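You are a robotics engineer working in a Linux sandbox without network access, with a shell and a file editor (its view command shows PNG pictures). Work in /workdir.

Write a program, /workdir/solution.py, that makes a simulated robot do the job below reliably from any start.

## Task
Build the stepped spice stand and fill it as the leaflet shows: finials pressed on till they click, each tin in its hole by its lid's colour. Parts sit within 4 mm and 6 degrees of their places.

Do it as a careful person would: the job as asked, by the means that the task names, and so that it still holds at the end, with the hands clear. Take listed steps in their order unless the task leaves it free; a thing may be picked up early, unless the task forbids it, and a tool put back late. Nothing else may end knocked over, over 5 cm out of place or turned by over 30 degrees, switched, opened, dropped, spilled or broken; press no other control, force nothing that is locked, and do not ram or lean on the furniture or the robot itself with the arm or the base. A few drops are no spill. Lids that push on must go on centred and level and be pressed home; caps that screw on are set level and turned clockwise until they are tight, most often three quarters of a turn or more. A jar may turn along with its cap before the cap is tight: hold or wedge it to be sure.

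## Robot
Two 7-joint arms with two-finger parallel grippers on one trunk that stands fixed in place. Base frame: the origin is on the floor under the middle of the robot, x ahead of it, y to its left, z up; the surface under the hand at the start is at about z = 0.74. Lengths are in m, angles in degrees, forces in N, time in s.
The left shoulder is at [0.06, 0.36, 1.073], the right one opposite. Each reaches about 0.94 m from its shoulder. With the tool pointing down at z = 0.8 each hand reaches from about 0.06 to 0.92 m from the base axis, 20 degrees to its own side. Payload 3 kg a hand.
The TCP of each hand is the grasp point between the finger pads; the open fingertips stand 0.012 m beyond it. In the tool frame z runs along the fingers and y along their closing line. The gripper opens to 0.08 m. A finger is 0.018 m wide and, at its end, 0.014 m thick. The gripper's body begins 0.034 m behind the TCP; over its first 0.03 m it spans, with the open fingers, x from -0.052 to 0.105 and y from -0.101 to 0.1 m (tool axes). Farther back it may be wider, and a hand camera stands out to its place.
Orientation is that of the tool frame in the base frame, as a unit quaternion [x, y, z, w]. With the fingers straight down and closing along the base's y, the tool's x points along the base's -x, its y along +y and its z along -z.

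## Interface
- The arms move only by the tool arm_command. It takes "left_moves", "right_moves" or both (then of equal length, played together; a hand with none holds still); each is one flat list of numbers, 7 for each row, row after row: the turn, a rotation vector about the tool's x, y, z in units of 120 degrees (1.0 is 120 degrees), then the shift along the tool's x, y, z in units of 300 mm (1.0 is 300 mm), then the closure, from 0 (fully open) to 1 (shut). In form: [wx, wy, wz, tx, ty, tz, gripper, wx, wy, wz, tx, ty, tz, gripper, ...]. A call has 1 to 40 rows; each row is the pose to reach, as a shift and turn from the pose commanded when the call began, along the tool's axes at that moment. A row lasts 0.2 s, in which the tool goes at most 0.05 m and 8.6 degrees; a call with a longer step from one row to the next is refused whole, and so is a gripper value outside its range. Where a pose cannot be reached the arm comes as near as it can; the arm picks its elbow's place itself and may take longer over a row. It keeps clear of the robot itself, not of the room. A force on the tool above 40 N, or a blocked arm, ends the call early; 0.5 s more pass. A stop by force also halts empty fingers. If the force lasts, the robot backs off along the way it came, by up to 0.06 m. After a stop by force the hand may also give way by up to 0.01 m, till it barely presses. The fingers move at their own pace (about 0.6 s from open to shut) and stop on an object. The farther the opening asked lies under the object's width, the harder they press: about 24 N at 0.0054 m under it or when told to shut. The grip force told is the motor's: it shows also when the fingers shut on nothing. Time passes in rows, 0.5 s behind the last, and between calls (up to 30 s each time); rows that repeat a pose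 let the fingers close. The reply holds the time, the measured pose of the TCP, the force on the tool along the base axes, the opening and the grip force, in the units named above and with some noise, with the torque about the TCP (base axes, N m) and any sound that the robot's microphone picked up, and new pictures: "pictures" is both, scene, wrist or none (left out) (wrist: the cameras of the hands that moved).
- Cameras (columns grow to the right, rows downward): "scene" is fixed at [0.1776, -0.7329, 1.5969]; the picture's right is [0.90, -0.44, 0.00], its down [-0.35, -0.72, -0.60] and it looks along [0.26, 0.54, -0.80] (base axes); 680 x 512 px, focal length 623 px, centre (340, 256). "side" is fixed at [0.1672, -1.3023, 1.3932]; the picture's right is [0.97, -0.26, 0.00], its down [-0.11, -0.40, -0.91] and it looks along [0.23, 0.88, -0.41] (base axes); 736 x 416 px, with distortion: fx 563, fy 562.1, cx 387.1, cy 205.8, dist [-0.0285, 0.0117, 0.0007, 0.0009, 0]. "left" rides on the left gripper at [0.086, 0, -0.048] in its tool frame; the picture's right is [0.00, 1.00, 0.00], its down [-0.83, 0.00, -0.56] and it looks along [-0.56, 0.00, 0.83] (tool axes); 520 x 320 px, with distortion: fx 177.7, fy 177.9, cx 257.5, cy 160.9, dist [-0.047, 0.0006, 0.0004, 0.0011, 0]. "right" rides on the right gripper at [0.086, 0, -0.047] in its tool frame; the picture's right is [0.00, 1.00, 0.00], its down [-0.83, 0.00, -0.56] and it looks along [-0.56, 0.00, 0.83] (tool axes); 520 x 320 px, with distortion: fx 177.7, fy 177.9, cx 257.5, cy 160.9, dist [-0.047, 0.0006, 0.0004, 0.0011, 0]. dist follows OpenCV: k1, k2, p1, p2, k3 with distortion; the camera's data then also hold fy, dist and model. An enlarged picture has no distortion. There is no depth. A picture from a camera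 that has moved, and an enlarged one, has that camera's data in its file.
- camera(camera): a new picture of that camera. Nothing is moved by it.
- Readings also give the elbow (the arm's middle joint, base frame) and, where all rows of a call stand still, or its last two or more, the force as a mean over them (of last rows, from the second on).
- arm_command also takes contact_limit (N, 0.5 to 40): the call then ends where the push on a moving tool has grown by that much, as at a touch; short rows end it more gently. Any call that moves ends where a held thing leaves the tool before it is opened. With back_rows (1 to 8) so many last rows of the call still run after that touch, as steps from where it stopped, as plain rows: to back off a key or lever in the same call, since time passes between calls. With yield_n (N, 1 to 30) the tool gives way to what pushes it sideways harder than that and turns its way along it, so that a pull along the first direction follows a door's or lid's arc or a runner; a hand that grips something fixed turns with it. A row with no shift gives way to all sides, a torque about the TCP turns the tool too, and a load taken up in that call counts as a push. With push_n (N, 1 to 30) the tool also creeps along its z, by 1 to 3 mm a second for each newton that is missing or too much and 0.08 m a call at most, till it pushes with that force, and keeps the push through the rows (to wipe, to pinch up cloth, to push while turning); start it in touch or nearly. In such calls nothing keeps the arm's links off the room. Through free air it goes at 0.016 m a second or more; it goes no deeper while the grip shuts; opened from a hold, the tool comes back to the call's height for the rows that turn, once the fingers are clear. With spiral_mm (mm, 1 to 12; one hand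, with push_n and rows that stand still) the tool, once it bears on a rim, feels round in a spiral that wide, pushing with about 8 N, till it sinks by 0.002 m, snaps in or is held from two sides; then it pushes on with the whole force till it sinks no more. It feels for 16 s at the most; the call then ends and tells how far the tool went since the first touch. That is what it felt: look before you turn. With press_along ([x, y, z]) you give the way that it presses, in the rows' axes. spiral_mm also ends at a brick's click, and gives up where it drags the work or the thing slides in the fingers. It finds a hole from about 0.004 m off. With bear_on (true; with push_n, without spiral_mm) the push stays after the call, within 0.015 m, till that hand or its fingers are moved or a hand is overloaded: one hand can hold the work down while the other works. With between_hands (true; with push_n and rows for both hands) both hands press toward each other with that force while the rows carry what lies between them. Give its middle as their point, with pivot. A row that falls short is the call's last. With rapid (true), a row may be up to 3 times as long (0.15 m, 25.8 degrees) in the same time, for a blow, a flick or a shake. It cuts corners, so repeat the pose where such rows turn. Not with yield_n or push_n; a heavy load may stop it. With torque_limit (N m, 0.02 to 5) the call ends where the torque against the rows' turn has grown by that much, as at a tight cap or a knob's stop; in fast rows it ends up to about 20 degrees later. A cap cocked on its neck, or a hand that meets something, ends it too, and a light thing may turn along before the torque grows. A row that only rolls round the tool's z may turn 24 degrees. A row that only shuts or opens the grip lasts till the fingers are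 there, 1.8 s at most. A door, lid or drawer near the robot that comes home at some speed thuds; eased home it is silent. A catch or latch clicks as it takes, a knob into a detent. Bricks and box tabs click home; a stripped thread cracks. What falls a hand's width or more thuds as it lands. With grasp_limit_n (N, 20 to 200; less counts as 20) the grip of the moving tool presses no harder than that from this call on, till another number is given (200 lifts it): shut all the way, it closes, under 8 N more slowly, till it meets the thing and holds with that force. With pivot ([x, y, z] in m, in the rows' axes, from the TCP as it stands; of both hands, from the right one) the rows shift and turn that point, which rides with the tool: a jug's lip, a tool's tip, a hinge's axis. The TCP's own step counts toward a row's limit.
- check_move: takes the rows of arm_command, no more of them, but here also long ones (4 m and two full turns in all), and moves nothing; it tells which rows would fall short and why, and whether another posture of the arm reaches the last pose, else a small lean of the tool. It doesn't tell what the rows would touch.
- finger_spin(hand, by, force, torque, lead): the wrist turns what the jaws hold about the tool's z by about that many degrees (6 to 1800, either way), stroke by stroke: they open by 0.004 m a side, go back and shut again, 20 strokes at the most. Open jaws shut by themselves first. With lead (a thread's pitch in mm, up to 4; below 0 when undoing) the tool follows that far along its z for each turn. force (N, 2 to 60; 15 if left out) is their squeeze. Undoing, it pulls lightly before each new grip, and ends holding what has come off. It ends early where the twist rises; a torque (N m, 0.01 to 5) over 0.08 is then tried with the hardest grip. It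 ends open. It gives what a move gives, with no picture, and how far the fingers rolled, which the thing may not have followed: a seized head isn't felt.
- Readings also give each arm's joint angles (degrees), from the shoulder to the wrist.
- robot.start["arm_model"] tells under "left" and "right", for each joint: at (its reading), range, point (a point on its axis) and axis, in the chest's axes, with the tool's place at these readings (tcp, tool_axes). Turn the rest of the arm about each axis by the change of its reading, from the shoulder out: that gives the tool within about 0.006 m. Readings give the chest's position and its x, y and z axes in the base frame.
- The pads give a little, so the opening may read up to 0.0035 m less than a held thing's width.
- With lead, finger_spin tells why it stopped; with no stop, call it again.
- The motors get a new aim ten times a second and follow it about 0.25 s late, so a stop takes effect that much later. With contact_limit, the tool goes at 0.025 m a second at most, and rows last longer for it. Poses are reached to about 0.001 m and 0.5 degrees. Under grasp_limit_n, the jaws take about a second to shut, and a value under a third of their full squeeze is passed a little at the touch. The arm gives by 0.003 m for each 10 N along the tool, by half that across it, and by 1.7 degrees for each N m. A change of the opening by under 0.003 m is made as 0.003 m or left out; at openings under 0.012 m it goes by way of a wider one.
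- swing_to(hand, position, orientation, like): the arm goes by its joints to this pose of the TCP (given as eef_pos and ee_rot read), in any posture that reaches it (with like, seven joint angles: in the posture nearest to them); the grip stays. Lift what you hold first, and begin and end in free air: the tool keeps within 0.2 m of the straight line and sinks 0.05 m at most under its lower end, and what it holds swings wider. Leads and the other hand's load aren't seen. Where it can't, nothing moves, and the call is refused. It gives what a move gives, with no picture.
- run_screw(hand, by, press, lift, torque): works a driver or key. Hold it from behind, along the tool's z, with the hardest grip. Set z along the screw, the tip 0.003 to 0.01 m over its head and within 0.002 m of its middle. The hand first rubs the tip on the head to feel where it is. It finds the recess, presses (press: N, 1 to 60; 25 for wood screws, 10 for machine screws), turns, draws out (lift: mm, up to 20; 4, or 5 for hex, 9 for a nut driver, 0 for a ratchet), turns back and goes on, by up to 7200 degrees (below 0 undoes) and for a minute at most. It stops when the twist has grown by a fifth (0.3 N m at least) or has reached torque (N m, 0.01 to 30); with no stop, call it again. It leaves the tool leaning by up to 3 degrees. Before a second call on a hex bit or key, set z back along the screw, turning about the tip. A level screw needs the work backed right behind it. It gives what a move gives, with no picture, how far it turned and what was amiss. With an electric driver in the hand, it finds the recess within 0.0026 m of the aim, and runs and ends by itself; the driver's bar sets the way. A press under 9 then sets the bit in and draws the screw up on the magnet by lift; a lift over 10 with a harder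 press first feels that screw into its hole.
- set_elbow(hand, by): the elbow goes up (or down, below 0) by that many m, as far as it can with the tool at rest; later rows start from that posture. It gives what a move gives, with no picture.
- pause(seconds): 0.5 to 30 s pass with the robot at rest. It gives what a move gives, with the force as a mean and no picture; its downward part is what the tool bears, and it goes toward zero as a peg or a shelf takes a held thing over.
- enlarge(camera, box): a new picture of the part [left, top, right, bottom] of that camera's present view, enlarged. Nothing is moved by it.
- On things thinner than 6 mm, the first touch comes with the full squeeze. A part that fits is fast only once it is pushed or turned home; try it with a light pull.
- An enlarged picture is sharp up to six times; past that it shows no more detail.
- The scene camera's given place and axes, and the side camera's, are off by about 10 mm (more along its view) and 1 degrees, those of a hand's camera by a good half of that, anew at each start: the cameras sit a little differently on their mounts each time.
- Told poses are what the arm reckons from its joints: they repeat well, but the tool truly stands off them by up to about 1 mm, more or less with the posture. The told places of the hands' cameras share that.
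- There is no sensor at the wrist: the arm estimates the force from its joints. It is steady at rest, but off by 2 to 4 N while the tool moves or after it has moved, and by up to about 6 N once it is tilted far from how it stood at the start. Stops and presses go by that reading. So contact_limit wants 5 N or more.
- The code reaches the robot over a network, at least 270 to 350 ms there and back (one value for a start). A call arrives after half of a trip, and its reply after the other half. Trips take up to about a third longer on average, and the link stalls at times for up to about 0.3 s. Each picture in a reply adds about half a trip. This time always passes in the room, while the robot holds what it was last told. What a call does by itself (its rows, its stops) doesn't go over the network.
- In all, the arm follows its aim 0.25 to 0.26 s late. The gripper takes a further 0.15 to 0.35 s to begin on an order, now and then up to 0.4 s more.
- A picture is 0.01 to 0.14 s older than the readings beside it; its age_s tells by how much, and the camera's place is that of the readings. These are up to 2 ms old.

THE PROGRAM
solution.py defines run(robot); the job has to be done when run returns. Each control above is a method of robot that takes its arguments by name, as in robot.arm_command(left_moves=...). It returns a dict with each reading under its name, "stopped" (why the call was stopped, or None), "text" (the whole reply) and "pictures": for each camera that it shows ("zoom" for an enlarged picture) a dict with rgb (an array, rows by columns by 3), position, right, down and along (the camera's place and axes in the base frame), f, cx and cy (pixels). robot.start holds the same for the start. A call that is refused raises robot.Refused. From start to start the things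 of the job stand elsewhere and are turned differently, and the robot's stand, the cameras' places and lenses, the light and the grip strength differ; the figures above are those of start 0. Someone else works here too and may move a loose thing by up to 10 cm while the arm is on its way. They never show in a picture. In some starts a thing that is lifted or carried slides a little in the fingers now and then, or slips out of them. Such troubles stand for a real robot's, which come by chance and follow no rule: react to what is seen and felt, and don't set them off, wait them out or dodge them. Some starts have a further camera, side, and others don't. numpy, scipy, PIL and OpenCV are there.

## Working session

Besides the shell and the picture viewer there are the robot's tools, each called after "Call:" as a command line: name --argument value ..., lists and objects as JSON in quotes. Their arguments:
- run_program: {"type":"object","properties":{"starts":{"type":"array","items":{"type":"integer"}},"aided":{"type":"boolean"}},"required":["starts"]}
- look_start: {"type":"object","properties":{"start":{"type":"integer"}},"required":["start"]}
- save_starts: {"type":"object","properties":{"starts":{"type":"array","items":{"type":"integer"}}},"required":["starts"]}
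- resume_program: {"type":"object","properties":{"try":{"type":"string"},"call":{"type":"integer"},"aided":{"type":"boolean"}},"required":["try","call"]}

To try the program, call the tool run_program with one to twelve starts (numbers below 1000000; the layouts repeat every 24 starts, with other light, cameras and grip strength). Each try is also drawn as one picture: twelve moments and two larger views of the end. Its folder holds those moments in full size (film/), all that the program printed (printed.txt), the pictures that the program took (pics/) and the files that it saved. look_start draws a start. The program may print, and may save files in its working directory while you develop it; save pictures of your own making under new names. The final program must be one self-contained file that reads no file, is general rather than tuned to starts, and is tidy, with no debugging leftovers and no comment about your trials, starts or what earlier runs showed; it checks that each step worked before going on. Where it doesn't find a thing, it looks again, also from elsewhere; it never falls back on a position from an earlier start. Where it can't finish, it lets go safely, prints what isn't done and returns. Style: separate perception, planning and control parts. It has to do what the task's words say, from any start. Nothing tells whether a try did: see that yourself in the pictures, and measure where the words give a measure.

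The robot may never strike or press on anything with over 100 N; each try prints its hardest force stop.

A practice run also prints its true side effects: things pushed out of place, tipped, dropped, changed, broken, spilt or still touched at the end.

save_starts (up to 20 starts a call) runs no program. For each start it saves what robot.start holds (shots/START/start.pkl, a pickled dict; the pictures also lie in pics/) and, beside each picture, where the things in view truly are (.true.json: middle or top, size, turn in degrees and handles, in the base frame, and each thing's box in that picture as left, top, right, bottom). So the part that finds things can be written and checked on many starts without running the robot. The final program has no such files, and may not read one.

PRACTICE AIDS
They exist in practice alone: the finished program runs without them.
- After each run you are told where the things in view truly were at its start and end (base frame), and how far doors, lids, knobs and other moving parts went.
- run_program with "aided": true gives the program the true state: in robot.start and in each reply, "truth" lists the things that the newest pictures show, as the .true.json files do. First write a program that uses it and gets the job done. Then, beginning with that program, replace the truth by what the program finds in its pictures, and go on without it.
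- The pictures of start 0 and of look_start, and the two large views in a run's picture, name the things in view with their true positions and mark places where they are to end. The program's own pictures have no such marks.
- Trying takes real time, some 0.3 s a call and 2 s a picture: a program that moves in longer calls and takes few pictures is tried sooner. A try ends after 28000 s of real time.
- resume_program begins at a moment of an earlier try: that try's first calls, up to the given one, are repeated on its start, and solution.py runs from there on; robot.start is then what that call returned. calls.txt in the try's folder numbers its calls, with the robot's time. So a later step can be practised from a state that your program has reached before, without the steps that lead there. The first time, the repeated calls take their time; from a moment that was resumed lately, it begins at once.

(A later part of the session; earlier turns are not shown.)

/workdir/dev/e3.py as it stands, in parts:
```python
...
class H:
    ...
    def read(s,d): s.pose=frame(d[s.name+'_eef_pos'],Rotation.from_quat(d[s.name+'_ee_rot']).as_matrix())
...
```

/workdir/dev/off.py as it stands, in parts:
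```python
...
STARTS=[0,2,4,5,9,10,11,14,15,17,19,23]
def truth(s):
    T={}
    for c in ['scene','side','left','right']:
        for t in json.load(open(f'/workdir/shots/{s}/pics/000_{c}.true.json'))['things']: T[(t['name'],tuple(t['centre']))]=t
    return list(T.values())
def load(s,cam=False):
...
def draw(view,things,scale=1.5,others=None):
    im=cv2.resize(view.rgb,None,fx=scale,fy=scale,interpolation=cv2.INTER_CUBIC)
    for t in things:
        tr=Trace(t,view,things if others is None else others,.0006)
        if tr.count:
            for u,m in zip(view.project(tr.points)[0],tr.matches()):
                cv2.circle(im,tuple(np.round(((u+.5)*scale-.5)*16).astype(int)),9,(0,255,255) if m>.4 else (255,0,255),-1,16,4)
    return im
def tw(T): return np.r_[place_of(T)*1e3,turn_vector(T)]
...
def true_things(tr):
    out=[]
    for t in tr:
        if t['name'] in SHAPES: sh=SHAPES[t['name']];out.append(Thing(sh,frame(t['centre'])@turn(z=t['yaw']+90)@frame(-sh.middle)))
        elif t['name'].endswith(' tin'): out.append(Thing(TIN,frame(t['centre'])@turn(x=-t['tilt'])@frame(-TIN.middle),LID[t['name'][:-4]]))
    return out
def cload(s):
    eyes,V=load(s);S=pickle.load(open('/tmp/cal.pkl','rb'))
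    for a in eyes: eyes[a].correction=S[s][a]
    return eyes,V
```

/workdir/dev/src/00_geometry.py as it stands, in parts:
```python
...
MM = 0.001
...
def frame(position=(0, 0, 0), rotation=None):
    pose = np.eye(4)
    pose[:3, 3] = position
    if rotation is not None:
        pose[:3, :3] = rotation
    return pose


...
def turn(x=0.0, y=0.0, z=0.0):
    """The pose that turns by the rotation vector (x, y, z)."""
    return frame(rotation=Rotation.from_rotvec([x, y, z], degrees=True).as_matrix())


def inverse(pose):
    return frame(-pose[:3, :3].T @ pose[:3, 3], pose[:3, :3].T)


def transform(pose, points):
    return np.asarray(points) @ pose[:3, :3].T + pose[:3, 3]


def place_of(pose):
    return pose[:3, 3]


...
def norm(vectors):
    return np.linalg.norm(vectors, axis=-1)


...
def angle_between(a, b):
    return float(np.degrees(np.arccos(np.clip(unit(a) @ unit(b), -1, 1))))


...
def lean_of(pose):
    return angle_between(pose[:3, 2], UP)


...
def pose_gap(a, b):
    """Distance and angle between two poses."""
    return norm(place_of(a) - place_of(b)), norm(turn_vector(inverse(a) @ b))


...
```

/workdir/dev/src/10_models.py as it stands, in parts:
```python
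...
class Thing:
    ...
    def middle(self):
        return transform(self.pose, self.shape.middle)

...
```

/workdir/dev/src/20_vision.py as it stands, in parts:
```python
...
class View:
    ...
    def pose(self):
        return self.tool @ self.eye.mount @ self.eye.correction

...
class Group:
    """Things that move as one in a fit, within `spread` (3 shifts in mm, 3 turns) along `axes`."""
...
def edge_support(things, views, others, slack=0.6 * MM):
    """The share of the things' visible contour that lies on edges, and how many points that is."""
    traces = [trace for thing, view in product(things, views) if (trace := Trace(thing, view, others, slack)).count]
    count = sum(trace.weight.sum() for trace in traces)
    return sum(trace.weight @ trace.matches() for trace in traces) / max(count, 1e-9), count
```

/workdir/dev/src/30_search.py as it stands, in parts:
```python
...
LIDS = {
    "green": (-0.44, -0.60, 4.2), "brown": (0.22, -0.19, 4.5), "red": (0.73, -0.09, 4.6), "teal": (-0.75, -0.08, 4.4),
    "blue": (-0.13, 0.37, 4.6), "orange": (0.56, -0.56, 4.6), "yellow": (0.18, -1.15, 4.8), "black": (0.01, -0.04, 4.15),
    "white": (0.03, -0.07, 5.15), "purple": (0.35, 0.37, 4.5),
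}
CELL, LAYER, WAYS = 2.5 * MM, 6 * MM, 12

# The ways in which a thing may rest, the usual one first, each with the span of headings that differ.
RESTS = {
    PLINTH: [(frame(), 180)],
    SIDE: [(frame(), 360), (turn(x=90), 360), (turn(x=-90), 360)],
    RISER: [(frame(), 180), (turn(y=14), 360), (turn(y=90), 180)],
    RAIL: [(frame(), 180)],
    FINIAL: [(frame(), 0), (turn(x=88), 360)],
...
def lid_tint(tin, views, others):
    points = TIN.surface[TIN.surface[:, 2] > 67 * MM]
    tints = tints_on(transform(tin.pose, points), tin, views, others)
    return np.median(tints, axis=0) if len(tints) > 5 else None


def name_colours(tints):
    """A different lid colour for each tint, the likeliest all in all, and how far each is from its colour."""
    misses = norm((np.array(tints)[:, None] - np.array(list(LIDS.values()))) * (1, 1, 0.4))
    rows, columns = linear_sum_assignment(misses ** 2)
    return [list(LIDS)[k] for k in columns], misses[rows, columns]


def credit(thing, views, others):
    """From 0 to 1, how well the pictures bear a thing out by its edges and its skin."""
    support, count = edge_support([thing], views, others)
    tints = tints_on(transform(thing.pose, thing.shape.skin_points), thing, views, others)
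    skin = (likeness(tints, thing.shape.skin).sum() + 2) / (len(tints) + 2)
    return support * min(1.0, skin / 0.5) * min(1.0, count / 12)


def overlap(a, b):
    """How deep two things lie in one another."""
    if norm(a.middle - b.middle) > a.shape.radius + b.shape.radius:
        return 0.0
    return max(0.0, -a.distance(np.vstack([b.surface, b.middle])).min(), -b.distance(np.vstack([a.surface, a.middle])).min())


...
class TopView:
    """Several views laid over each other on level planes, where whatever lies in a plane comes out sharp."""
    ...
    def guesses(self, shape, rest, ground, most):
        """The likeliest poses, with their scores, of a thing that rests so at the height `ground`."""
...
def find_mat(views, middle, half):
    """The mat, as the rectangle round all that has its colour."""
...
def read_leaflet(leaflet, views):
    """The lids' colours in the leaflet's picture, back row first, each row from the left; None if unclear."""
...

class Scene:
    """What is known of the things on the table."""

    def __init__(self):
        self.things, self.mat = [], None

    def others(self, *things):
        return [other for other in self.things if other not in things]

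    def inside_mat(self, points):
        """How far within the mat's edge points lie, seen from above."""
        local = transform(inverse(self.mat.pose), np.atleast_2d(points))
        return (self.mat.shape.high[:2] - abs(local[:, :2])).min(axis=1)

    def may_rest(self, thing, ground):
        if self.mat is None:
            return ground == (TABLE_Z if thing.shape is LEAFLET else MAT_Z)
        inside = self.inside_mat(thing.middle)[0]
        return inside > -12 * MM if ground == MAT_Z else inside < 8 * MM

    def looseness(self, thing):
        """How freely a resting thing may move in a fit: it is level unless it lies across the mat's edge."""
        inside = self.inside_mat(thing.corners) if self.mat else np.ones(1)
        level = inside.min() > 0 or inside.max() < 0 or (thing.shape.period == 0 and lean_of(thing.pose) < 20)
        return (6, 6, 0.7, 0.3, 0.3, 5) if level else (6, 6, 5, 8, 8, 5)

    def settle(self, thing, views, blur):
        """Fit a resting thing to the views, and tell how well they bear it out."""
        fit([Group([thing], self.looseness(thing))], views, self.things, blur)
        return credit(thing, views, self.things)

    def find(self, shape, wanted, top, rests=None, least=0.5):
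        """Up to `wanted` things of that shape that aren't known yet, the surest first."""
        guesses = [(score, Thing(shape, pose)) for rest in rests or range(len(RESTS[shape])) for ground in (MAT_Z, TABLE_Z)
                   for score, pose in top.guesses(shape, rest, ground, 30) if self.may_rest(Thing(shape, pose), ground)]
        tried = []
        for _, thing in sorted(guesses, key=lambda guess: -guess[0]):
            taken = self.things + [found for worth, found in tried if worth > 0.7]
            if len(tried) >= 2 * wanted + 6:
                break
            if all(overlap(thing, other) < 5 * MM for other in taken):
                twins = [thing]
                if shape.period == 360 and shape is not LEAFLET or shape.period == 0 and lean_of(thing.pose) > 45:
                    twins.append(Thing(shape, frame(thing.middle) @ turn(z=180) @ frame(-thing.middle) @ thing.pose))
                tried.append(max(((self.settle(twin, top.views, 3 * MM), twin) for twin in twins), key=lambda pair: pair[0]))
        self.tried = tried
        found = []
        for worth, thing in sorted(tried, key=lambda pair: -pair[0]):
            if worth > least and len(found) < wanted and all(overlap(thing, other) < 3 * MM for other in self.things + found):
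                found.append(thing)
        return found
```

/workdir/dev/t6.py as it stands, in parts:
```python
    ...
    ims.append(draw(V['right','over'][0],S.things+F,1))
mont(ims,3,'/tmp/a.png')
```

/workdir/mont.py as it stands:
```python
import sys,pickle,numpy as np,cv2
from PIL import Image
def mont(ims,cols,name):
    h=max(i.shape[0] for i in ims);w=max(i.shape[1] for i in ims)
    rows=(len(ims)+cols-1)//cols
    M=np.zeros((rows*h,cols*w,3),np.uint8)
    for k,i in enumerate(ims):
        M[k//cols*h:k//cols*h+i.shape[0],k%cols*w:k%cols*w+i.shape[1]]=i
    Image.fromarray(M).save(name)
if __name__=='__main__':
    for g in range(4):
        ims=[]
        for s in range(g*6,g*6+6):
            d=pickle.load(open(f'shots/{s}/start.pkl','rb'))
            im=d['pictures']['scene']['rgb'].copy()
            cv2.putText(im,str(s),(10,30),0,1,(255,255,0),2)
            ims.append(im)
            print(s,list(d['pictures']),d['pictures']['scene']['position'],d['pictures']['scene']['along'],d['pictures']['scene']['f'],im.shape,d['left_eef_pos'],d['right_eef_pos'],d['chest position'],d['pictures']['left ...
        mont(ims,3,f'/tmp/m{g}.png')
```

```bash
cd /workdir/dev; cat > t8.py <<'E'
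from off import *
ims=[]
for s in (5,14,15,17,19):
    eyes,V=cload(s);tr=truth(s);th=true_things(tr);P=[t for t in th if t.shape is PLINTH][0]
    views=V['right','zone']+V['left','zone']+V['right','over']
    S=Scene();mid,half=P.middle[:2]+(.08,-.04),(.27,.52);sh=TIN;S.things=[t for t in th if t.shape is not sh]
    S.mat=find_mat(views,mid,half);tv=TopView(views,P.middle[:2]+(.08,.28),(.27,.2))
    F=S.find(sh,10,tv,None,least=.5)
    print(s,[tw(eyes[a].correction) for a in eyes])
    for u in th:
        if u.shape is TIN and min(norm(u.middle-t.middle) for t in F)>.005:
            print('miss',u.colour,u.middle,lean_of(u.pose),S.inside_mat(u.middle),S.settle(Thing(TIN,u.pose),views,.003),[(round(sc,2),r,g) for r in(0,1) for g in(.74,.752) for sc,p in tv.guesses(TIN,r,g,30) if norm(Thing(TIN,p).middle-u.middle)<.02])
    ims+=[draw(v,F,1) for v in V['left','zone'][1:]]
mont(ims,3,'/tmp/a.png')
E
python3 t8.py
```

```text
5 [array([-5.926,  8.537, -4.17 ,  0.563, -0.285,  0.529]), array([-5.941,  0.343,  1.91 ,  0.105,  0.405,  0.248])]
14 [array([-3.106,  8.863,  5.077, -0.278,  0.497,  0.452]), array([-0.082, -2.003,  7.887,  0.481,  0.295,  0.373])]
miss yellow [0.76  0.379 0.758] 89.99999999999999 [-0.072] 0.6721660337842648 [(np.float32(0.17), 1, 0.74), (np.float32(0.13), 1, 0.752)]
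15 [array([ 4.67 , -2.345, 14.828,  0.371, -0.283,  0.197]), array([ 4.074, -0.014, -9.538,  0.375,  0.31 ,  0.86 ])]
17 [array([ 2.677, -5.396, 12.43 , -0.275, -0.071, -0.041]), array([  0.141,   0.489, -19.087,   0.677,  -0.006,  -0.192])]
19 [array([-3.035,  3.371, 12.274, -0.505, -0.399,  1.028]), array([-2.326, -4.723, -0.529, -0.206,  0.424, -0.597])]
```

View /tmp/a.png

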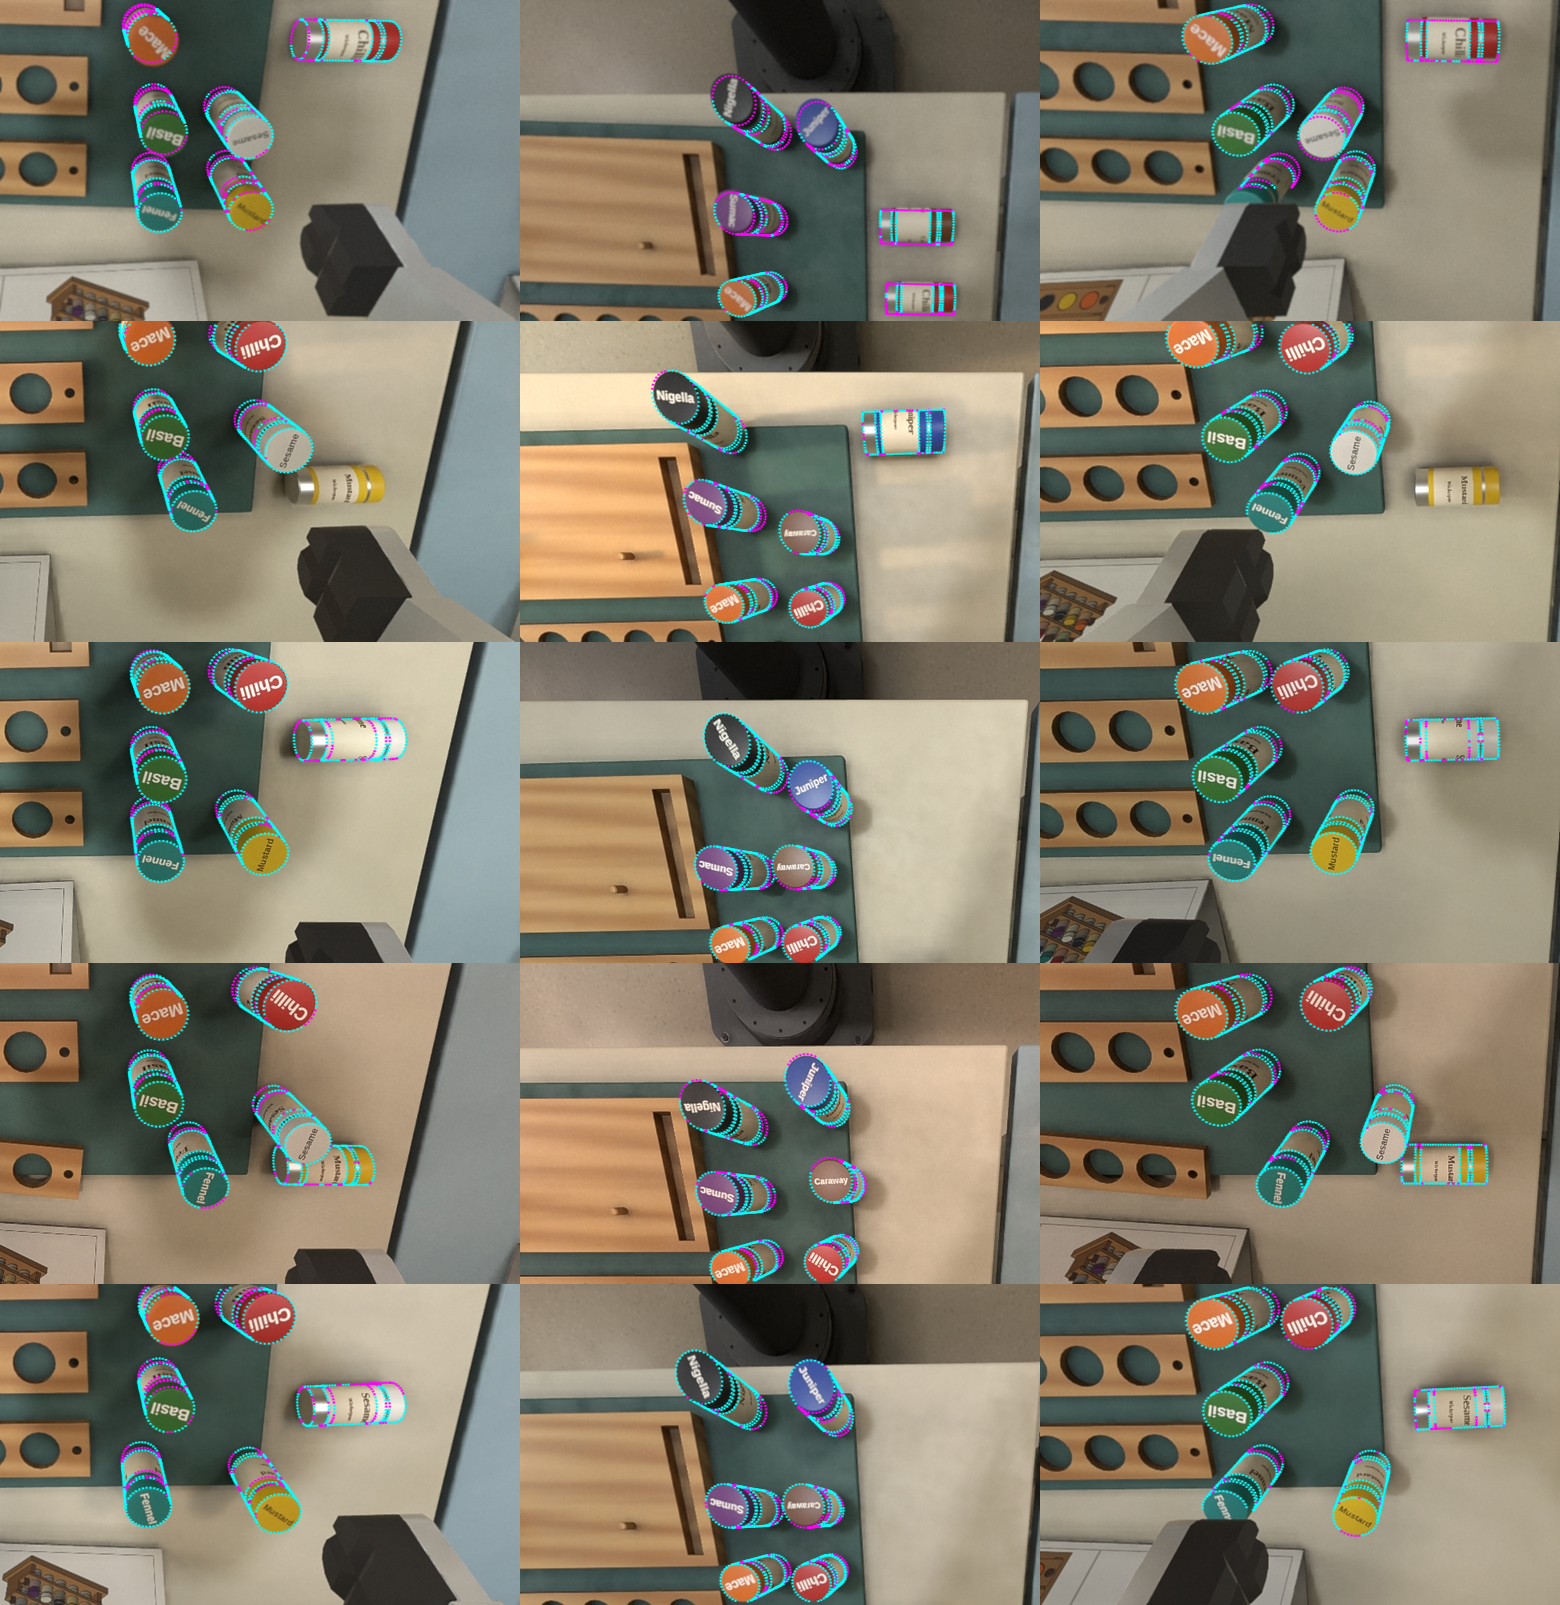

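```bash
cd /workdir/dev; cat > t9.py <<'E'
from off import *
for s in (5,19,0):
    eyes,V=cload(s);tr=truth(s);th=true_things(tr)
    for a in('left','right'):
        print(s,a,tw(eyes[a].correction))
        for tag in('cal','zone'):
          for v in V[a,tag]:
            o=[]
            for shs in((PLINTH,RAIL),(TIN,),(SIDE,)):
                t2=[Thing(t.shape,t.pose) for t in th if t.shape in shs];rest=[t for t in th if t.shape not in shs]
                if edge_support(t2,[v],rest+t2)[1]<40: o.append('-');continue
                fit([Group(t2,(5,5,.01,.01,.01,.01))],[v],rest,.003);u=[t for t in th if t.shape in shs][0]
                o.append(f'{((place_of(t2[0].pose)-place_of(u.pose))[:2]*1e3).round(1)} {edge_support(t2,[v],rest+t2)[0]:.2f}')
            print('  ',tag,round(v.focal),*o,sep='   ')
E
python3 t9.py
```

```text
5 left [-5.926  8.537 -4.17   0.563 -0.285  0.529]
     cal   279   [0.2 1.7] 0.83   [2.3 2.9] 0.62   [-1.1  1.3] 0.86
     cal   198   [1.2 1.4] 0.85   [2.8 1.4] 0.64   [-0.2  1.1] 0.88
     cal   244   [0.6 1. ] 0.84   [1.  2.4] 0.73   -
     cal   304   [0.7 1.8] 0.77   [1.8 2.6] 0.60   [-0.5  1.6] 0.91
     zone   329   [-0.9  2.8] 0.82   [1.1 3.3] 0.64   -
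     zone   434   [-0.3  1.5] 0.85   [1.  1.4] 0.61   -
     zone   326   [-3.4  2.4] 0.76   [-1.9  2.1] 0.66   -
     zone   437   [-3.   1.2] 0.89   [-1.9  1.4] 0.68   -
5 right [-5.941  0.343  1.91   0.105  0.405  0.248]
     cal   276   [0.9 0.5] 0.86   [1.6 0.9] 0.65   [-0.2 -0.1] 0.90
     cal   197   [0.3 0.5] 0.90   [0.9 1.3] 0.72   [-0.7 -0. ] 0.89
     cal   246   [1.  0.1] 0.89   [1.7 1. ] 0.61   [-0.1 -0.3] 0.83
     cal   301   [0.6 0.7] 0.82   [0.8 1.5] 0.66   [-0.2  0. ] 0.91
     zone   292   [1.  0.7] 0.80   -   [-0.1  0.2] 0.84
     zone   362   [1.2 0.1] 0.84   -   -
     zone   292   [2.2 1.1] 0.72   -   [1.  0.7] 0.79
     zone   363   -   -   -
19 left [-3.035  3.371 12.274 -0.505 -0.399  1.028]
     cal   279   [-0.  -0.9] 0.92   [ 1.3 -0.2] 0.74   [-1.4 -1. ] 0.95
     cal   198   [ 0.5 -0.7] 0.92   [ 1.5 -0.5] 0.74   [-1.  -0.9] 0.87
     cal   244   [ 0.4 -0.8] 0.89   [1.  0.5] 0.69   -
     cal   302   [-0.  -0.6] 0.89   [0.8 0.6] 0.50   [-1.2 -0.9] 0.91
     zone   328   [-0.5 -0.1] 0.87   [0.3 0.2] 0.75   -
     zone   434   [-0.4 -1. ] 0.93   [ 0.4 -0.8] 0.71   -
     zone   327   [-2.   0.6] 0.84   [-1.5  0.4] 0.75   -
     zone   434   [-1.9 -0.6] 0.91   [-1.1 -0.3] 0.79   -
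19 right [-2.326 -4.723 -0.529 -0.206  0.424 -0.597]
     cal   278   [ 0.1 -0.1] 0.73   [-2.1  0.6] 0.58   [ 2.5 -1.1] 0.88
     cal   197   [0.8 0.3] 0.80   [-2.2 -0.4] 0.67   [ 2.8 -0.8] 0.81
     cal   245   [0.6 0.3] 0.72   [-2.1  2.2] 0.60   [ 2.2 -1.3] 0.73
     cal   301   [ 0.1 -0.3] 0.56   [-2.5  0.1] 0.60   [ 2.4 -1.5] 0.91
     zone   293   [-0.7 -1. ] 0.80   -   [ 1.1 -1.5] 0.86
     zone   363   [-0.9  0.7] 0.83   -   [ 1.1 -0.8] 0.91
     zone   293   [-2.2 -1. ] 0.70   -   [-1.4 -1.5] 0.75
     zone   363   -   -   [-1.2 -0.8] 0.76
0 left [ 1.552  3.769  3.786 -0.074  0.254 -0.628]
     cal   279   [ 1.1 -0.2] 0.82   [-0.5  0.6] 0.71   [ 1.3 -0.8] 0.94
     cal   197   [ 1.  -0.2] 0.84   [-0.1  0.7] 0.69   [ 1.  -0.7] 0.93
     cal   246   [ 1.  -0.3] 0.81   [-0.8  0.1] 0.77   -
     cal   304   [ 1.7 -0.2] 0.70   [-0.   0.6] 0.46   [ 0.8 -0.9] 0.93
     zone   327   [ 0.3 -0.3] 0.85   [0.2 0.2] 0.75   -
     zone   434   [2.  0.2] 0.69   [0.4 0.6] 0.73   -
     zone   327   [ 1.3 -0.3] 0.82   [ 0.7 -0.6] 0.75   -
     zone   434   [ 1.8 -0.1] 0.82   [0.8 0. ] 0.78   -
0 right [  1.544   3.727 -11.223  -0.16    0.029   0.826]
     cal   275   [ 0.3 -0.3] 0.93   [0.8 0.1] 0.66   [-1.  -0.2] 0.89
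     cal   197   [ 0.4 -0.2] 0.89   [0.9 0.4] 0.75   [-0.8 -0. ] 0.86
     cal   247   [ 0.6 -0.3] 0.90   [ 1.1 -0.2] 0.56   [-0.8 -0.1] 0.86
     cal   302   [ 0.3 -0.2] 0.91   [0.6 0.6] 0.67   [-0.8 -0.7] 0.91
     zone   291   [ 1.5 -0.4] 0.90   -   [-0.2 -0.1] 0.85
     zone   362   [ 1.  -0.7] 0.84   -   [-0.3  0.3] 0.85
     zone   292   [ 2.9 -0.1] 0.85   -   [0.8 0.2] 0.78
     zone   360   -   -   -
```

```bash
cd /workdir/dev; cat > t1.py <<'E'
from off import *
S={};out=[]
for s in STARTS:
    eyes,V=load(s);tr=truth(s)
    for a in('right','left'):
        al=true_things(tr);th=[t for t in al if t.shape in(PLINTH,RAIL)]
        for t in th: t.pose[2,3]=.7518
        p0=[t.pose.copy() for t in th]
        vs=V[a,'cal']+V[a,'zone']+V.get((a,'over'),[])
        fit([Group([t],(15,15,.3,.01,.01,3)) for t in th],vs,[],.012,eyes[a])
        e=tw(inverse(p0[0])@th[0].pose);d=[]
        for v in vs:
            t2=[Thing(t.shape,t.pose) for t in th]
            if edge_support(t2,[v],t2)[1]<60: continue
            fit([Group(t2,(5,5,.1,.01,.01,.01))],[v],[],.001);d.append(place_of(t2[0].pose)-place_of(th[0].pose))
        out.append([*e[[0,1,2,5]],*np.std(d,axis=0)[:2]*1e3,edge_support(th,vs,th)[0]])
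    S[s]={a:eyes[a].correction for a in eyes}
print('mean',np.mean(out,0),'std',np.std(out,0),'max',np.abs(out).max(0))
pickle.dump(S,open('/tmp/cal.pkl','wb'))
L,R=np.array([.06,.36]),np.array([.06,-.36])
for s in range(24):
    th=true_things(truth(s));P=[t for t in th if t.shape is PLINTH][0]
    H=transform(P.pose,[(x*MM,y*MM,0) for x in(31,-31) for y in HOLE_YS])[:,:2]
    f=lambda sh,S:[round(norm(t.middle[:2]-S),2).item() for t in th if t.shape is sh]
    print(s,place_of(P.pose)[:2],'holesL',norm(H-L).max().round(2),(norm(H-L)>.76).sum(),'tinsL',max(f(TIN,L)),min(f(TIN,L)),'railR',f(RAIL,R),'riserR',f(RISER,R),'sideR',f(SIDE,R),'slotR',norm(transform(P.pose,(.03,.137,0))[:2]-R).round(2),len(th))
E
python3 t1.py
```

```text
mean [-0.06  -0.175 -0.126  0.184  0.164  0.204  0.901] std [0.378 0.627 0.387 0.274 0.073 0.07  0.015] max [0.793 1.925 1.443 0.594 0.345 0.386 0.925]
0 [ 0.407 -0.065] holesL 0.65 0 tinsL 0.65 0.33 railR [0.56, 0.65] riserR [0.4] sideR [0.35, 0.33] slotR 0.58 16
1 [ 0.456 -0.049] holesL 0.67 0 tinsL 0.68 0.33 railR [0.61, 0.69] riserR [0.45] sideR [0.4, 0.39] slotR 0.62 16
2 [ 0.361 -0.088] holesL 0.64 0 tinsL 0.58 0.26 railR [0.52, 0.59] riserR [0.36] sideR [0.31, 0.3] slotR 0.52 16
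3 [ 0.408 -0.043] holesL 0.63 0 tinsL 0.6 0.28 railR [0.58, 0.65] riserR [0.51] sideR [0.36, 0.35] slotR 0.59 16
4 [0.452 0.024] holesL 0.61 0 tinsL 0.64 0.33 railR [0.65, 0.74] riserR [0.44] sideR [0.42, 0.41] slotR 0.67 16
5 [ 0.459 -0.086] holesL 0.7 0 tinsL 0.67 0.37 railR [0.6, 0.67] riserR [0.49] sideR [0.39, 0.38] slotR 0.6 16
6 [ 0.354 -0.156] holesL 0.7 0 tinsL 0.59 0.29 railR [0.47, 0.55] riserR [0.49] sideR [0.28, 0.28] slotR 0.47 16
7 [ 0.421 -0.104] holesL 0.69 0 tinsL 0.64 0.27 railR [0.56, 0.64] riserR [0.49] sideR [0.37, 0.37] slotR 0.55 16
8 [ 0.426 -0.09 ] holesL 0.68 0 tinsL 0.62 0.32 railR [0.57, 0.65] riserR [0.47] sideR [0.37, 0.36] slotR 0.57 16
9 [ 0.433 -0.044] holesL 0.65 0 tinsL 0.64 0.33 railR [0.6, 0.67] riserR [0.38] sideR [0.38, 0.37] slotR 0.61 16
10 [ 0.542 -0.116] holesL 0.77 1 tinsL 0.75 0.46 railR [0.66, 0.74] riserR [0.67] sideR [0.47, 0.47] slotR 0.64 16
11 [ 0.371 -0.063] holesL 0.62 0 tinsL 0.58 0.27 railR [0.53, 0.6] riserR [0.41] sideR [0.31, 0.29] slotR 0.56 16
12 [ 0.413 -0.142] holesL 0.71 0 tinsL 0.65 0.36 railR [0.53, 0.61] riserR [0.43] sideR [0.34, 0.34] slotR 0.52 16
13 [ 0.416 -0.116] holesL 0.7 0 tinsL 0.63 0.28 railR [0.55, 0.62] riserR [0.54] sideR [0.35, 0.35] slotR 0.54 16
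14 [ 0.535 -0.013] holesL 0.69 0 tinsL 0.7 0.39 railR [0.7, 0.78] riserR [0.64] sideR [0.49, 0.48] slotR 0.7 16
15 [ 0.488 -0.013] holesL 0.66 0 tinsL 0.66 0.37 railR [0.66, 0.74] riserR [0.5] sideR [0.45, 0.43] slotR 0.67 16
16 [ 0.488 -0.144] holesL 0.76 1 tinsL 0.72 0.43 railR [0.6, 0.68] riserR [0.51] sideR [0.42, 0.42] slotR 0.58 16
17 [ 0.514 -0.045] holesL 0.7 0 tinsL 0.7 0.4 railR [0.67, 0.77] riserR [0.63] sideR [0.46, 0.45] slotR 0.66 16
18 [ 0.388 -0.078] holesL 0.65 0 tinsL 0.59 0.31 railR [0.54, 0.62] riserR [0.48] sideR [0.33, 0.32] slotR 0.55 16
19 [ 0.458 -0.024] holesL 0.65 0 tinsL 0.66 0.34 railR [0.63, 0.7] riserR [0.47] sideR [0.41, 0.4] slotR 0.64 16
20 [ 0.49 -0.01] holesL 0.66 0 tinsL 0.67 0.36 railR [0.66, 0.74] riserR [0.52] sideR [0.45, 0.43] slotR 0.67 16
21 [ 0.483 -0.01 ] holesL 0.65 0 tinsL 0.68 0.4 railR [0.65, 0.75] riserR [0.52] sideR [0.43, 0.41] slotR 0.67 16
22 [ 0.364 -0.095] holesL 0.65 0 tinsL 0.58 0.3 railR [0.51, 0.59] riserR [0.45] sideR [0.3, 0.29] slotR 0.52 16
23 [ 0.375 -0.198] holesL 0.75 0 tinsL 0.64 0.37 railR [0.48, 0.56] riserR [0.44] sideR [0.32, 0.33] slotR 0.45 16
```

```bash
cd /workdir/dev
python3 - <<'E'
p='/workdir/dev/src/30_search.py';s=open(p).read()
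s=s.replace("RISER: [(frame(), 180), (turn(y=14), 360), (turn(y=90), 180)]","RISER: [(frame(), 180), (turn(y=14), 360)]")
a=s.index('class Scene:')
s=s[:a]+'''class Scene:
    """What is known of the things on the table. `stand` holds the plinth and what is seated on it."""

    KIT = {PLINTH: 1, RAIL: 2, SIDE: 2, RISER: 1, TIN: 10, FINIAL: 4, LEAFLET: 1}

    def __init__(self):
        self.things, self.stand, self.mat = [], [], None

    def others(self, *things):
        return [other for other in self.things if other not in things]

    def loose(self, *shapes):
        return [thing for thing in self.others(*self.stand) if thing.shape in shapes]

    def missing(self, shape):
        return self.KIT[shape] - sum(thing.shape is shape for thing in self.things)

    def inside_mat(self, points):
        """How far within the mat's edge points lie, seen from above."""
        local = transform(inverse(self.mat.pose), np.atleast_2d(points))
        return (self.mat.shape.high[:2] - abs(local[:, :2])).min(axis=1)

    def may_rest(self, thing, ground):
        if self.mat is None:
            return ground == MAT_Z
        inside = self.inside_mat(thing.middle)[0]
        return inside > -12 * MM if ground == MAT_Z else inside < 8 * MM

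    def looseness(self, thing):
        """How freely a resting thing may move in a fit: it is level unless it lies across the mat's edge."""
        inside = self.inside_mat(thing.corners) if self.mat else np.ones(1)
        level = inside.min() > 0 or inside.max() < 0 or (thing.shape.period == 0 and lean_of(thing.pose) < 20)
        return (6, 6, 0.7, 0.3, 0.3, 5) if level else (6, 6, 5, 8, 8, 5)

    def settle(self, thing, views, blur):
        """Fit a resting thing to the views, and tell how well they bear it out."""
        fit([Group([thing], self.looseness(thing))], views, self.things, blur)
        return credit(thing, views, self.things)

    def weigh(self, thing, views, blur):
        """The better of a guess and, where its ends differ, the same turned end for end."""
        twins = [thing]
        if thing.shape in (SIDE, PLINTH) or thing.shape.period == 0 and lean_of(thing.pose) > 45:
            twins.append(Thing(thing.shape, frame(thing.middle) @ turn(z=180) @ frame(-thing.middle) @ thing.pose))
        return max(((self.settle(twin, views, blur), twin) for twin in twins), key=lambda pair: pair[0])

    def find(self, shape, top, blur=3 * MM):
        """Add those things of a shape that are missing and that the top view shows."""
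        wanted, tried = self.missing(shape), []

        def sure():
            return [thing for worth, thing in tried if worth > SURE]

        for rest in range(len(RESTS[shape])):
            if len(sure()) >= wanted:
                break
            guesses = [(score, Thing(shape, pose), ground) for ground in (MAT_Z, TABLE_Z)
                       for score, pose in top.guesses(shape, rest, ground, 40)]
            most = len(tried) + wanted - len(sure()) + 4
            for _, thing, ground in sorted(guesses, key=lambda guess: -guess[0]):
                if len(tried) < most and self.may_rest(thing, ground):
                    if all(overlap(thing, other) < 5 * MM for other in self.things + sure()):
                        tried.append(self.weigh(thing, top.views, blur))
        for worth, thing in sorted(tried, key=lambda pair: -pair[0]):
            if worth > LIKELY and self.missing(shape) and all(overlap(thing, other) < 3 * MM for other in self.things):
                self.things.append(thing)
        self.tried = tried

    def name_tins(self, views):
        """Give the tins that have no colour yet one of those that are left; forget those that fit none."""
        tints = {tin: lid_tint(tin, views, self.things) for tin in self.loose(TIN) if not tin.colour}
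        seen = [tin for tin in tints if tints[tin] is not None]
        left = [colour for colour in LIDS if all(thing.colour != colour for thing in self.things)]
        for tin, colour, miss in zip(seen, *name_colours([tints[tin] for tin in seen], left)):
            tin.colour = colour if miss < 0.45 else ""
        self.things = [thing for thing in self.things if thing.colour or thing.shape is not TIN]
'''
s=s.replace('''def name_colours(tints):
    """A different lid colour for each tint, the likeliest all in all, and how far each is from its colour."""
    misses = norm((np.array(tints)[:, None] - np.array(list(LIDS.values()))) * (1, 1, 0.4))
    rows, columns = linear_sum_assignment(misses ** 2)
    return [list(LIDS)[k] for k in columns], misses[rows, columns]
''','''def name_colours(tints, colours):
    """A different colour for each tint, the likeliest all in all, and how far each is from its colour."""
    misses = norm((np.reshape(tints, (-1, 1, 3)) - np.reshape([LIDS[colour] for colour in colours], (-1, 3))) * (1, 1, 0.4))
    rows, columns = linear_sum_assignment(misses ** 2)
    return [colours[k] for k in columns], misses[rows, columns]
''')
s=s.replace("name_colours(tints)\n","name_colours(tints, list(LIDS))\n")
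s=s.replace("CELL, LAYER, WAYS = 2.5 * MM, 6 * MM, 12\n","CELL, LAYER, WAYS = 2.5 * MM, 6 * MM, 12\nLIKELY, SURE = 0.5, 0.68\n")
open(p,'w').write(s)
E
cat > t6.py <<'E'
from off import *
for s in ([int(a) for a in sys.argv[1:]] or STARTS):
    eyes,V=cload(s);th=true_things(truth(s));P=[t for t in th if t.shape is PLINTH][0]
    views=V['right','zone']+V['left','zone']+V['right','over']+V['right','leaf'][:1]
    t0=time.time();S=Scene();mid,half=P.middle[:2]+(.12,-.04),(.32,.52)
    S.mat=find_mat(views,mid,half);tv=TopView(views,mid,half)
    print(s,end=' ')
    for sh,n in S.KIT.items():
        S.find(sh,tv);F=S.things;o=[]
        for w,t in sorted(S.tried,key=lambda q:-q[0])[:n+1]:
            d,u=min([(norm(t.middle-u.middle),u) for u in th if u.shape is sh]+[(1,t)],key=lambda q:q[0])
            o.append(f"{w*100:.0f}"+('' if t in F else 'x')+('' if d<.003 or d==1 or t not in F else f'!{d*1e3:.0f}')+('F' if t in F and (sh is TIN and angle_between(t.pose[:3,2],u.pose[:3,2])>60 or sh.period==360 and pose_gap(t.pose,u.pose)[1]>20) else ''))
            t.true=u
        print('|',*(o if n<4 else o[-3:]),end=' ')
    S.name_tins(views)
    print('| col',sum(t.colour==t.true.colour for t in S.loose(TIN)),[read_leaflet(l,views)==list(LIDS) for l in S.loose(LEAFLET)],f'{time.time()-t0:.0f}s')
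E
python3 t6.py; python3 - <<'E'
import pickle,numpy as np
D=[pickle.load(open(f'/workdir/shots/{s}/start.pkl','rb')) for s in range(24)]
print(list(D[0]));print(np.ptp([d['chest position'] for d in D],axis=0));print(D[0]['arm_model']['right'])
E
```

```text
0 | 91 31x | 88 85 63x | 82 81 34x | 77 | 69 69 26x | 86 80 35x | 98 75x | col 10 [True] 17s
2 | 92 40x | 95 82 69x | 89 84 39x | 92 | 73 72 35x | 87 86 52x | 98 75x | col 10 [True] 19s
4 | 92 26x | 93 82 67x | 86 81 28x | 88 19x | 69 61 25x | 64 58x 50 | 99 72x | col 10 [True] 21s
5 | 88 41x | 87 78 64x | 85 81 30x | 91 17x | 67 65 31x | 76 57 49x | 94 72x | col 10 [True] 21s
9 | 93 39x | 93 84 66x | 86 82 32x | 90 32x | 74 73 18x | 77 48x 48x | 98 71x | col 10 [True] 22s
10 | 91 41x | 92 76 65x | 83 80 30x | 92 | 71 68 24x | 80 78 58x | 98 69x | col 10 [True] 18s
11 | 89 34x | 92 84 65x | 79 76 36x | 91 23x | 67 63 32x | 78 71 40x | 95 69x | col 10 [True] 19s
14 | 89 34x | 90 79 63x | 78 72 35x | 83 20x | 65 35x 33x | 71 70 27x | 95 72x | col 9 [True] 17s
15 | 89 37x | 91 78 64x | 79 76 30x | 90 17x | 71 58 27x | 57 56x 56x | 95 68x | col 10 [True] 18s
17 | 91 32x | 94 78 69x | 87 84 40x | 87 | 68 54x 32x | 86 85 49x | 99 73x | col 9 [True] 16s
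19 | 90 39x | 92 78 64x | 86 77 33x | 95 35x | 73 63 49x | 77 76 37x | 97 71x | col 10 [True] 17s
23 | 90 32x | 93 80 66x | 80 80 24x | 93 54x | 71 68 31x | 73 71 33x | 95 73x | col 10 [True] 17s
['stopped', 'text', 't', 'left_eef_pos', 'left_ee_rot', 'left_wrist_force', 'left_wrist_torque', 'left_gripper_width', 'left_grip_force', 'left_joint angles', 'left_elbow', 'right_eef_pos', 'right_ee_rot', 'right_wrist_force', 'right_wrist_torque', 'right_gripper_width', 'right_grip_force', 'right_joint angles', 'right_elbow', 'chest position', 'chest axes', 'pictures', 'arm_model']
[0.0004 0.0005 0.0006]
{'at': [9.58, 7.36, 4.76, 108.79, -0.66, 63.94, 14.58], 'range': [[-164.0, 164.0], [-99.0, 99.0], [-164.0, 164.0], [6.0, 174.0], [-164.0, 164.0], [-33.0, 179.0], [-209.0, 119.0]], 'point': [[0.06, -0.36, 0.0], [0.06, -0.36, 0.0], [0.0999, -0.3533, 0.3134], [0.1792, -0.3329, 0.3029], [0.5482, -0.2378, 0.2079], [0.5482, -0.2378, 0.2079], [0.6332, -0.2156, 0.1008]], 'axis': [[0.0, 0.0, 1.0], [-0.1664, 0.9861, 0.0], [0.1262, 0.0213, 0.9918], [-0.2471, 0.9689, 0.0106], [0.8688, 0.2264, -0.4403], [-0.252, 0.9677, 0.0003], [-0.0011, 0.0, -1.0]], 'slides': [False, False, False, False, False, False, False], 'tcp': [0.6331, -0.2156, 0.0008], 'tool_axes': [[-1.0, -0.0003, 0.0011], [-0.0003, 1.0, 0.0], [-0.0011, 0.0, -1.0]]}
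```

```bash
cd /workdir/dev; cat > t8.py <<'E'
from off import *
for s,sh in ((9,FINIAL),(15,FINIAL),(14,TIN),(17,TIN)):
    eyes,V=cload(s);tr=truth(s);th=true_things(tr);P=[t for t in th if t.shape is PLINTH][0]
    views=V['right','zone']+V['left','zone']+V['right','over']+V['right','leaf'][:1]
    S=Scene();mid,half=P.middle[:2]+(.12,-.04),(.32,.52);S.things=[t for t in th if t.shape is not sh]
    S.mat=find_mat(views,mid,half);tv=TopView(views,mid,half)
    S.find(sh,tv)
    print(s,*[f"{w:.2f}{'L' if lean_of(t.pose)>45 else ''}{((t.middle-P.middle)[:2]*1e3).round().astype(int)}" for w,t in S.tried])
E
python3 t8.py
```

```text
9 0.46[ 357 -152] 0.91[  83 -228] 0.17[ 353 -176] 0.91[ 116 -276] 0.37[ 400 -129] 0.30[ 338 -217] 0.77[ 239 -245] 0.44[ 357 -202] 0.42L[ 367 -154] 0.37L[ 357 -177] 0.48L[349 -87] 0.40L[ 361 -200] 0.48L[ 367 -153]
15 0.29[ 340 -168] 0.16[ 339 -193] 0.71[ 125 -197] 0.35[ 321 -102] 0.31[ 380 -145] 0.73[ 142 -266] 0.27[ 328 -228] 0.57[ 332 -100] 0.39L[ 351 -170] 0.56L[ 331 -100] 0.17L[ 352 -197] 0.56L[ 329 -105] 0.47L[ 331 -101] 0.38L[ 353 -219]
14 0.79[ 78 281] 0.79[ 73 202] 0.65[209 240] 0.70[ 10 280] 0.74[158 311] 0.69[-15 200] 0.76[-92 191] 0.69[147 215] 0.13[ 319 -206] 0.13[ 318 -184] 0.14[ 282 -197] 0.09[ 319 -162] 0.18[ 328 -144] 0.13[ 283 -218] 0.80L[-91 372] 0.35L[327 -86] 0.27L[ 327 -103] 0.33L[327 -75] 0.16L[ 267 -166] 0.25L[ 330 -295] 0.17L[ 260 -164]
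17 0.81[ 83 213] 0.78[ 77 301] 0.68[  5 312] 0.72[ 15 212] 0.78[-70 300] 0.74[223 252] 0.77[191 334] 0.74[151 213] 0.54[  5 312] 0.74[-54 213] 0.18[ 314 -172] 0.19[ 317 -149] 0.01[199  35] 0.21[ 315 -191] 0.30L[332 -27] 0.25L[ 277 -282] 0.26L[ 280 -281] 0.18L[ 273 -167] 0.23L[ 279 -298] 0.32L[ 281 -230]
```

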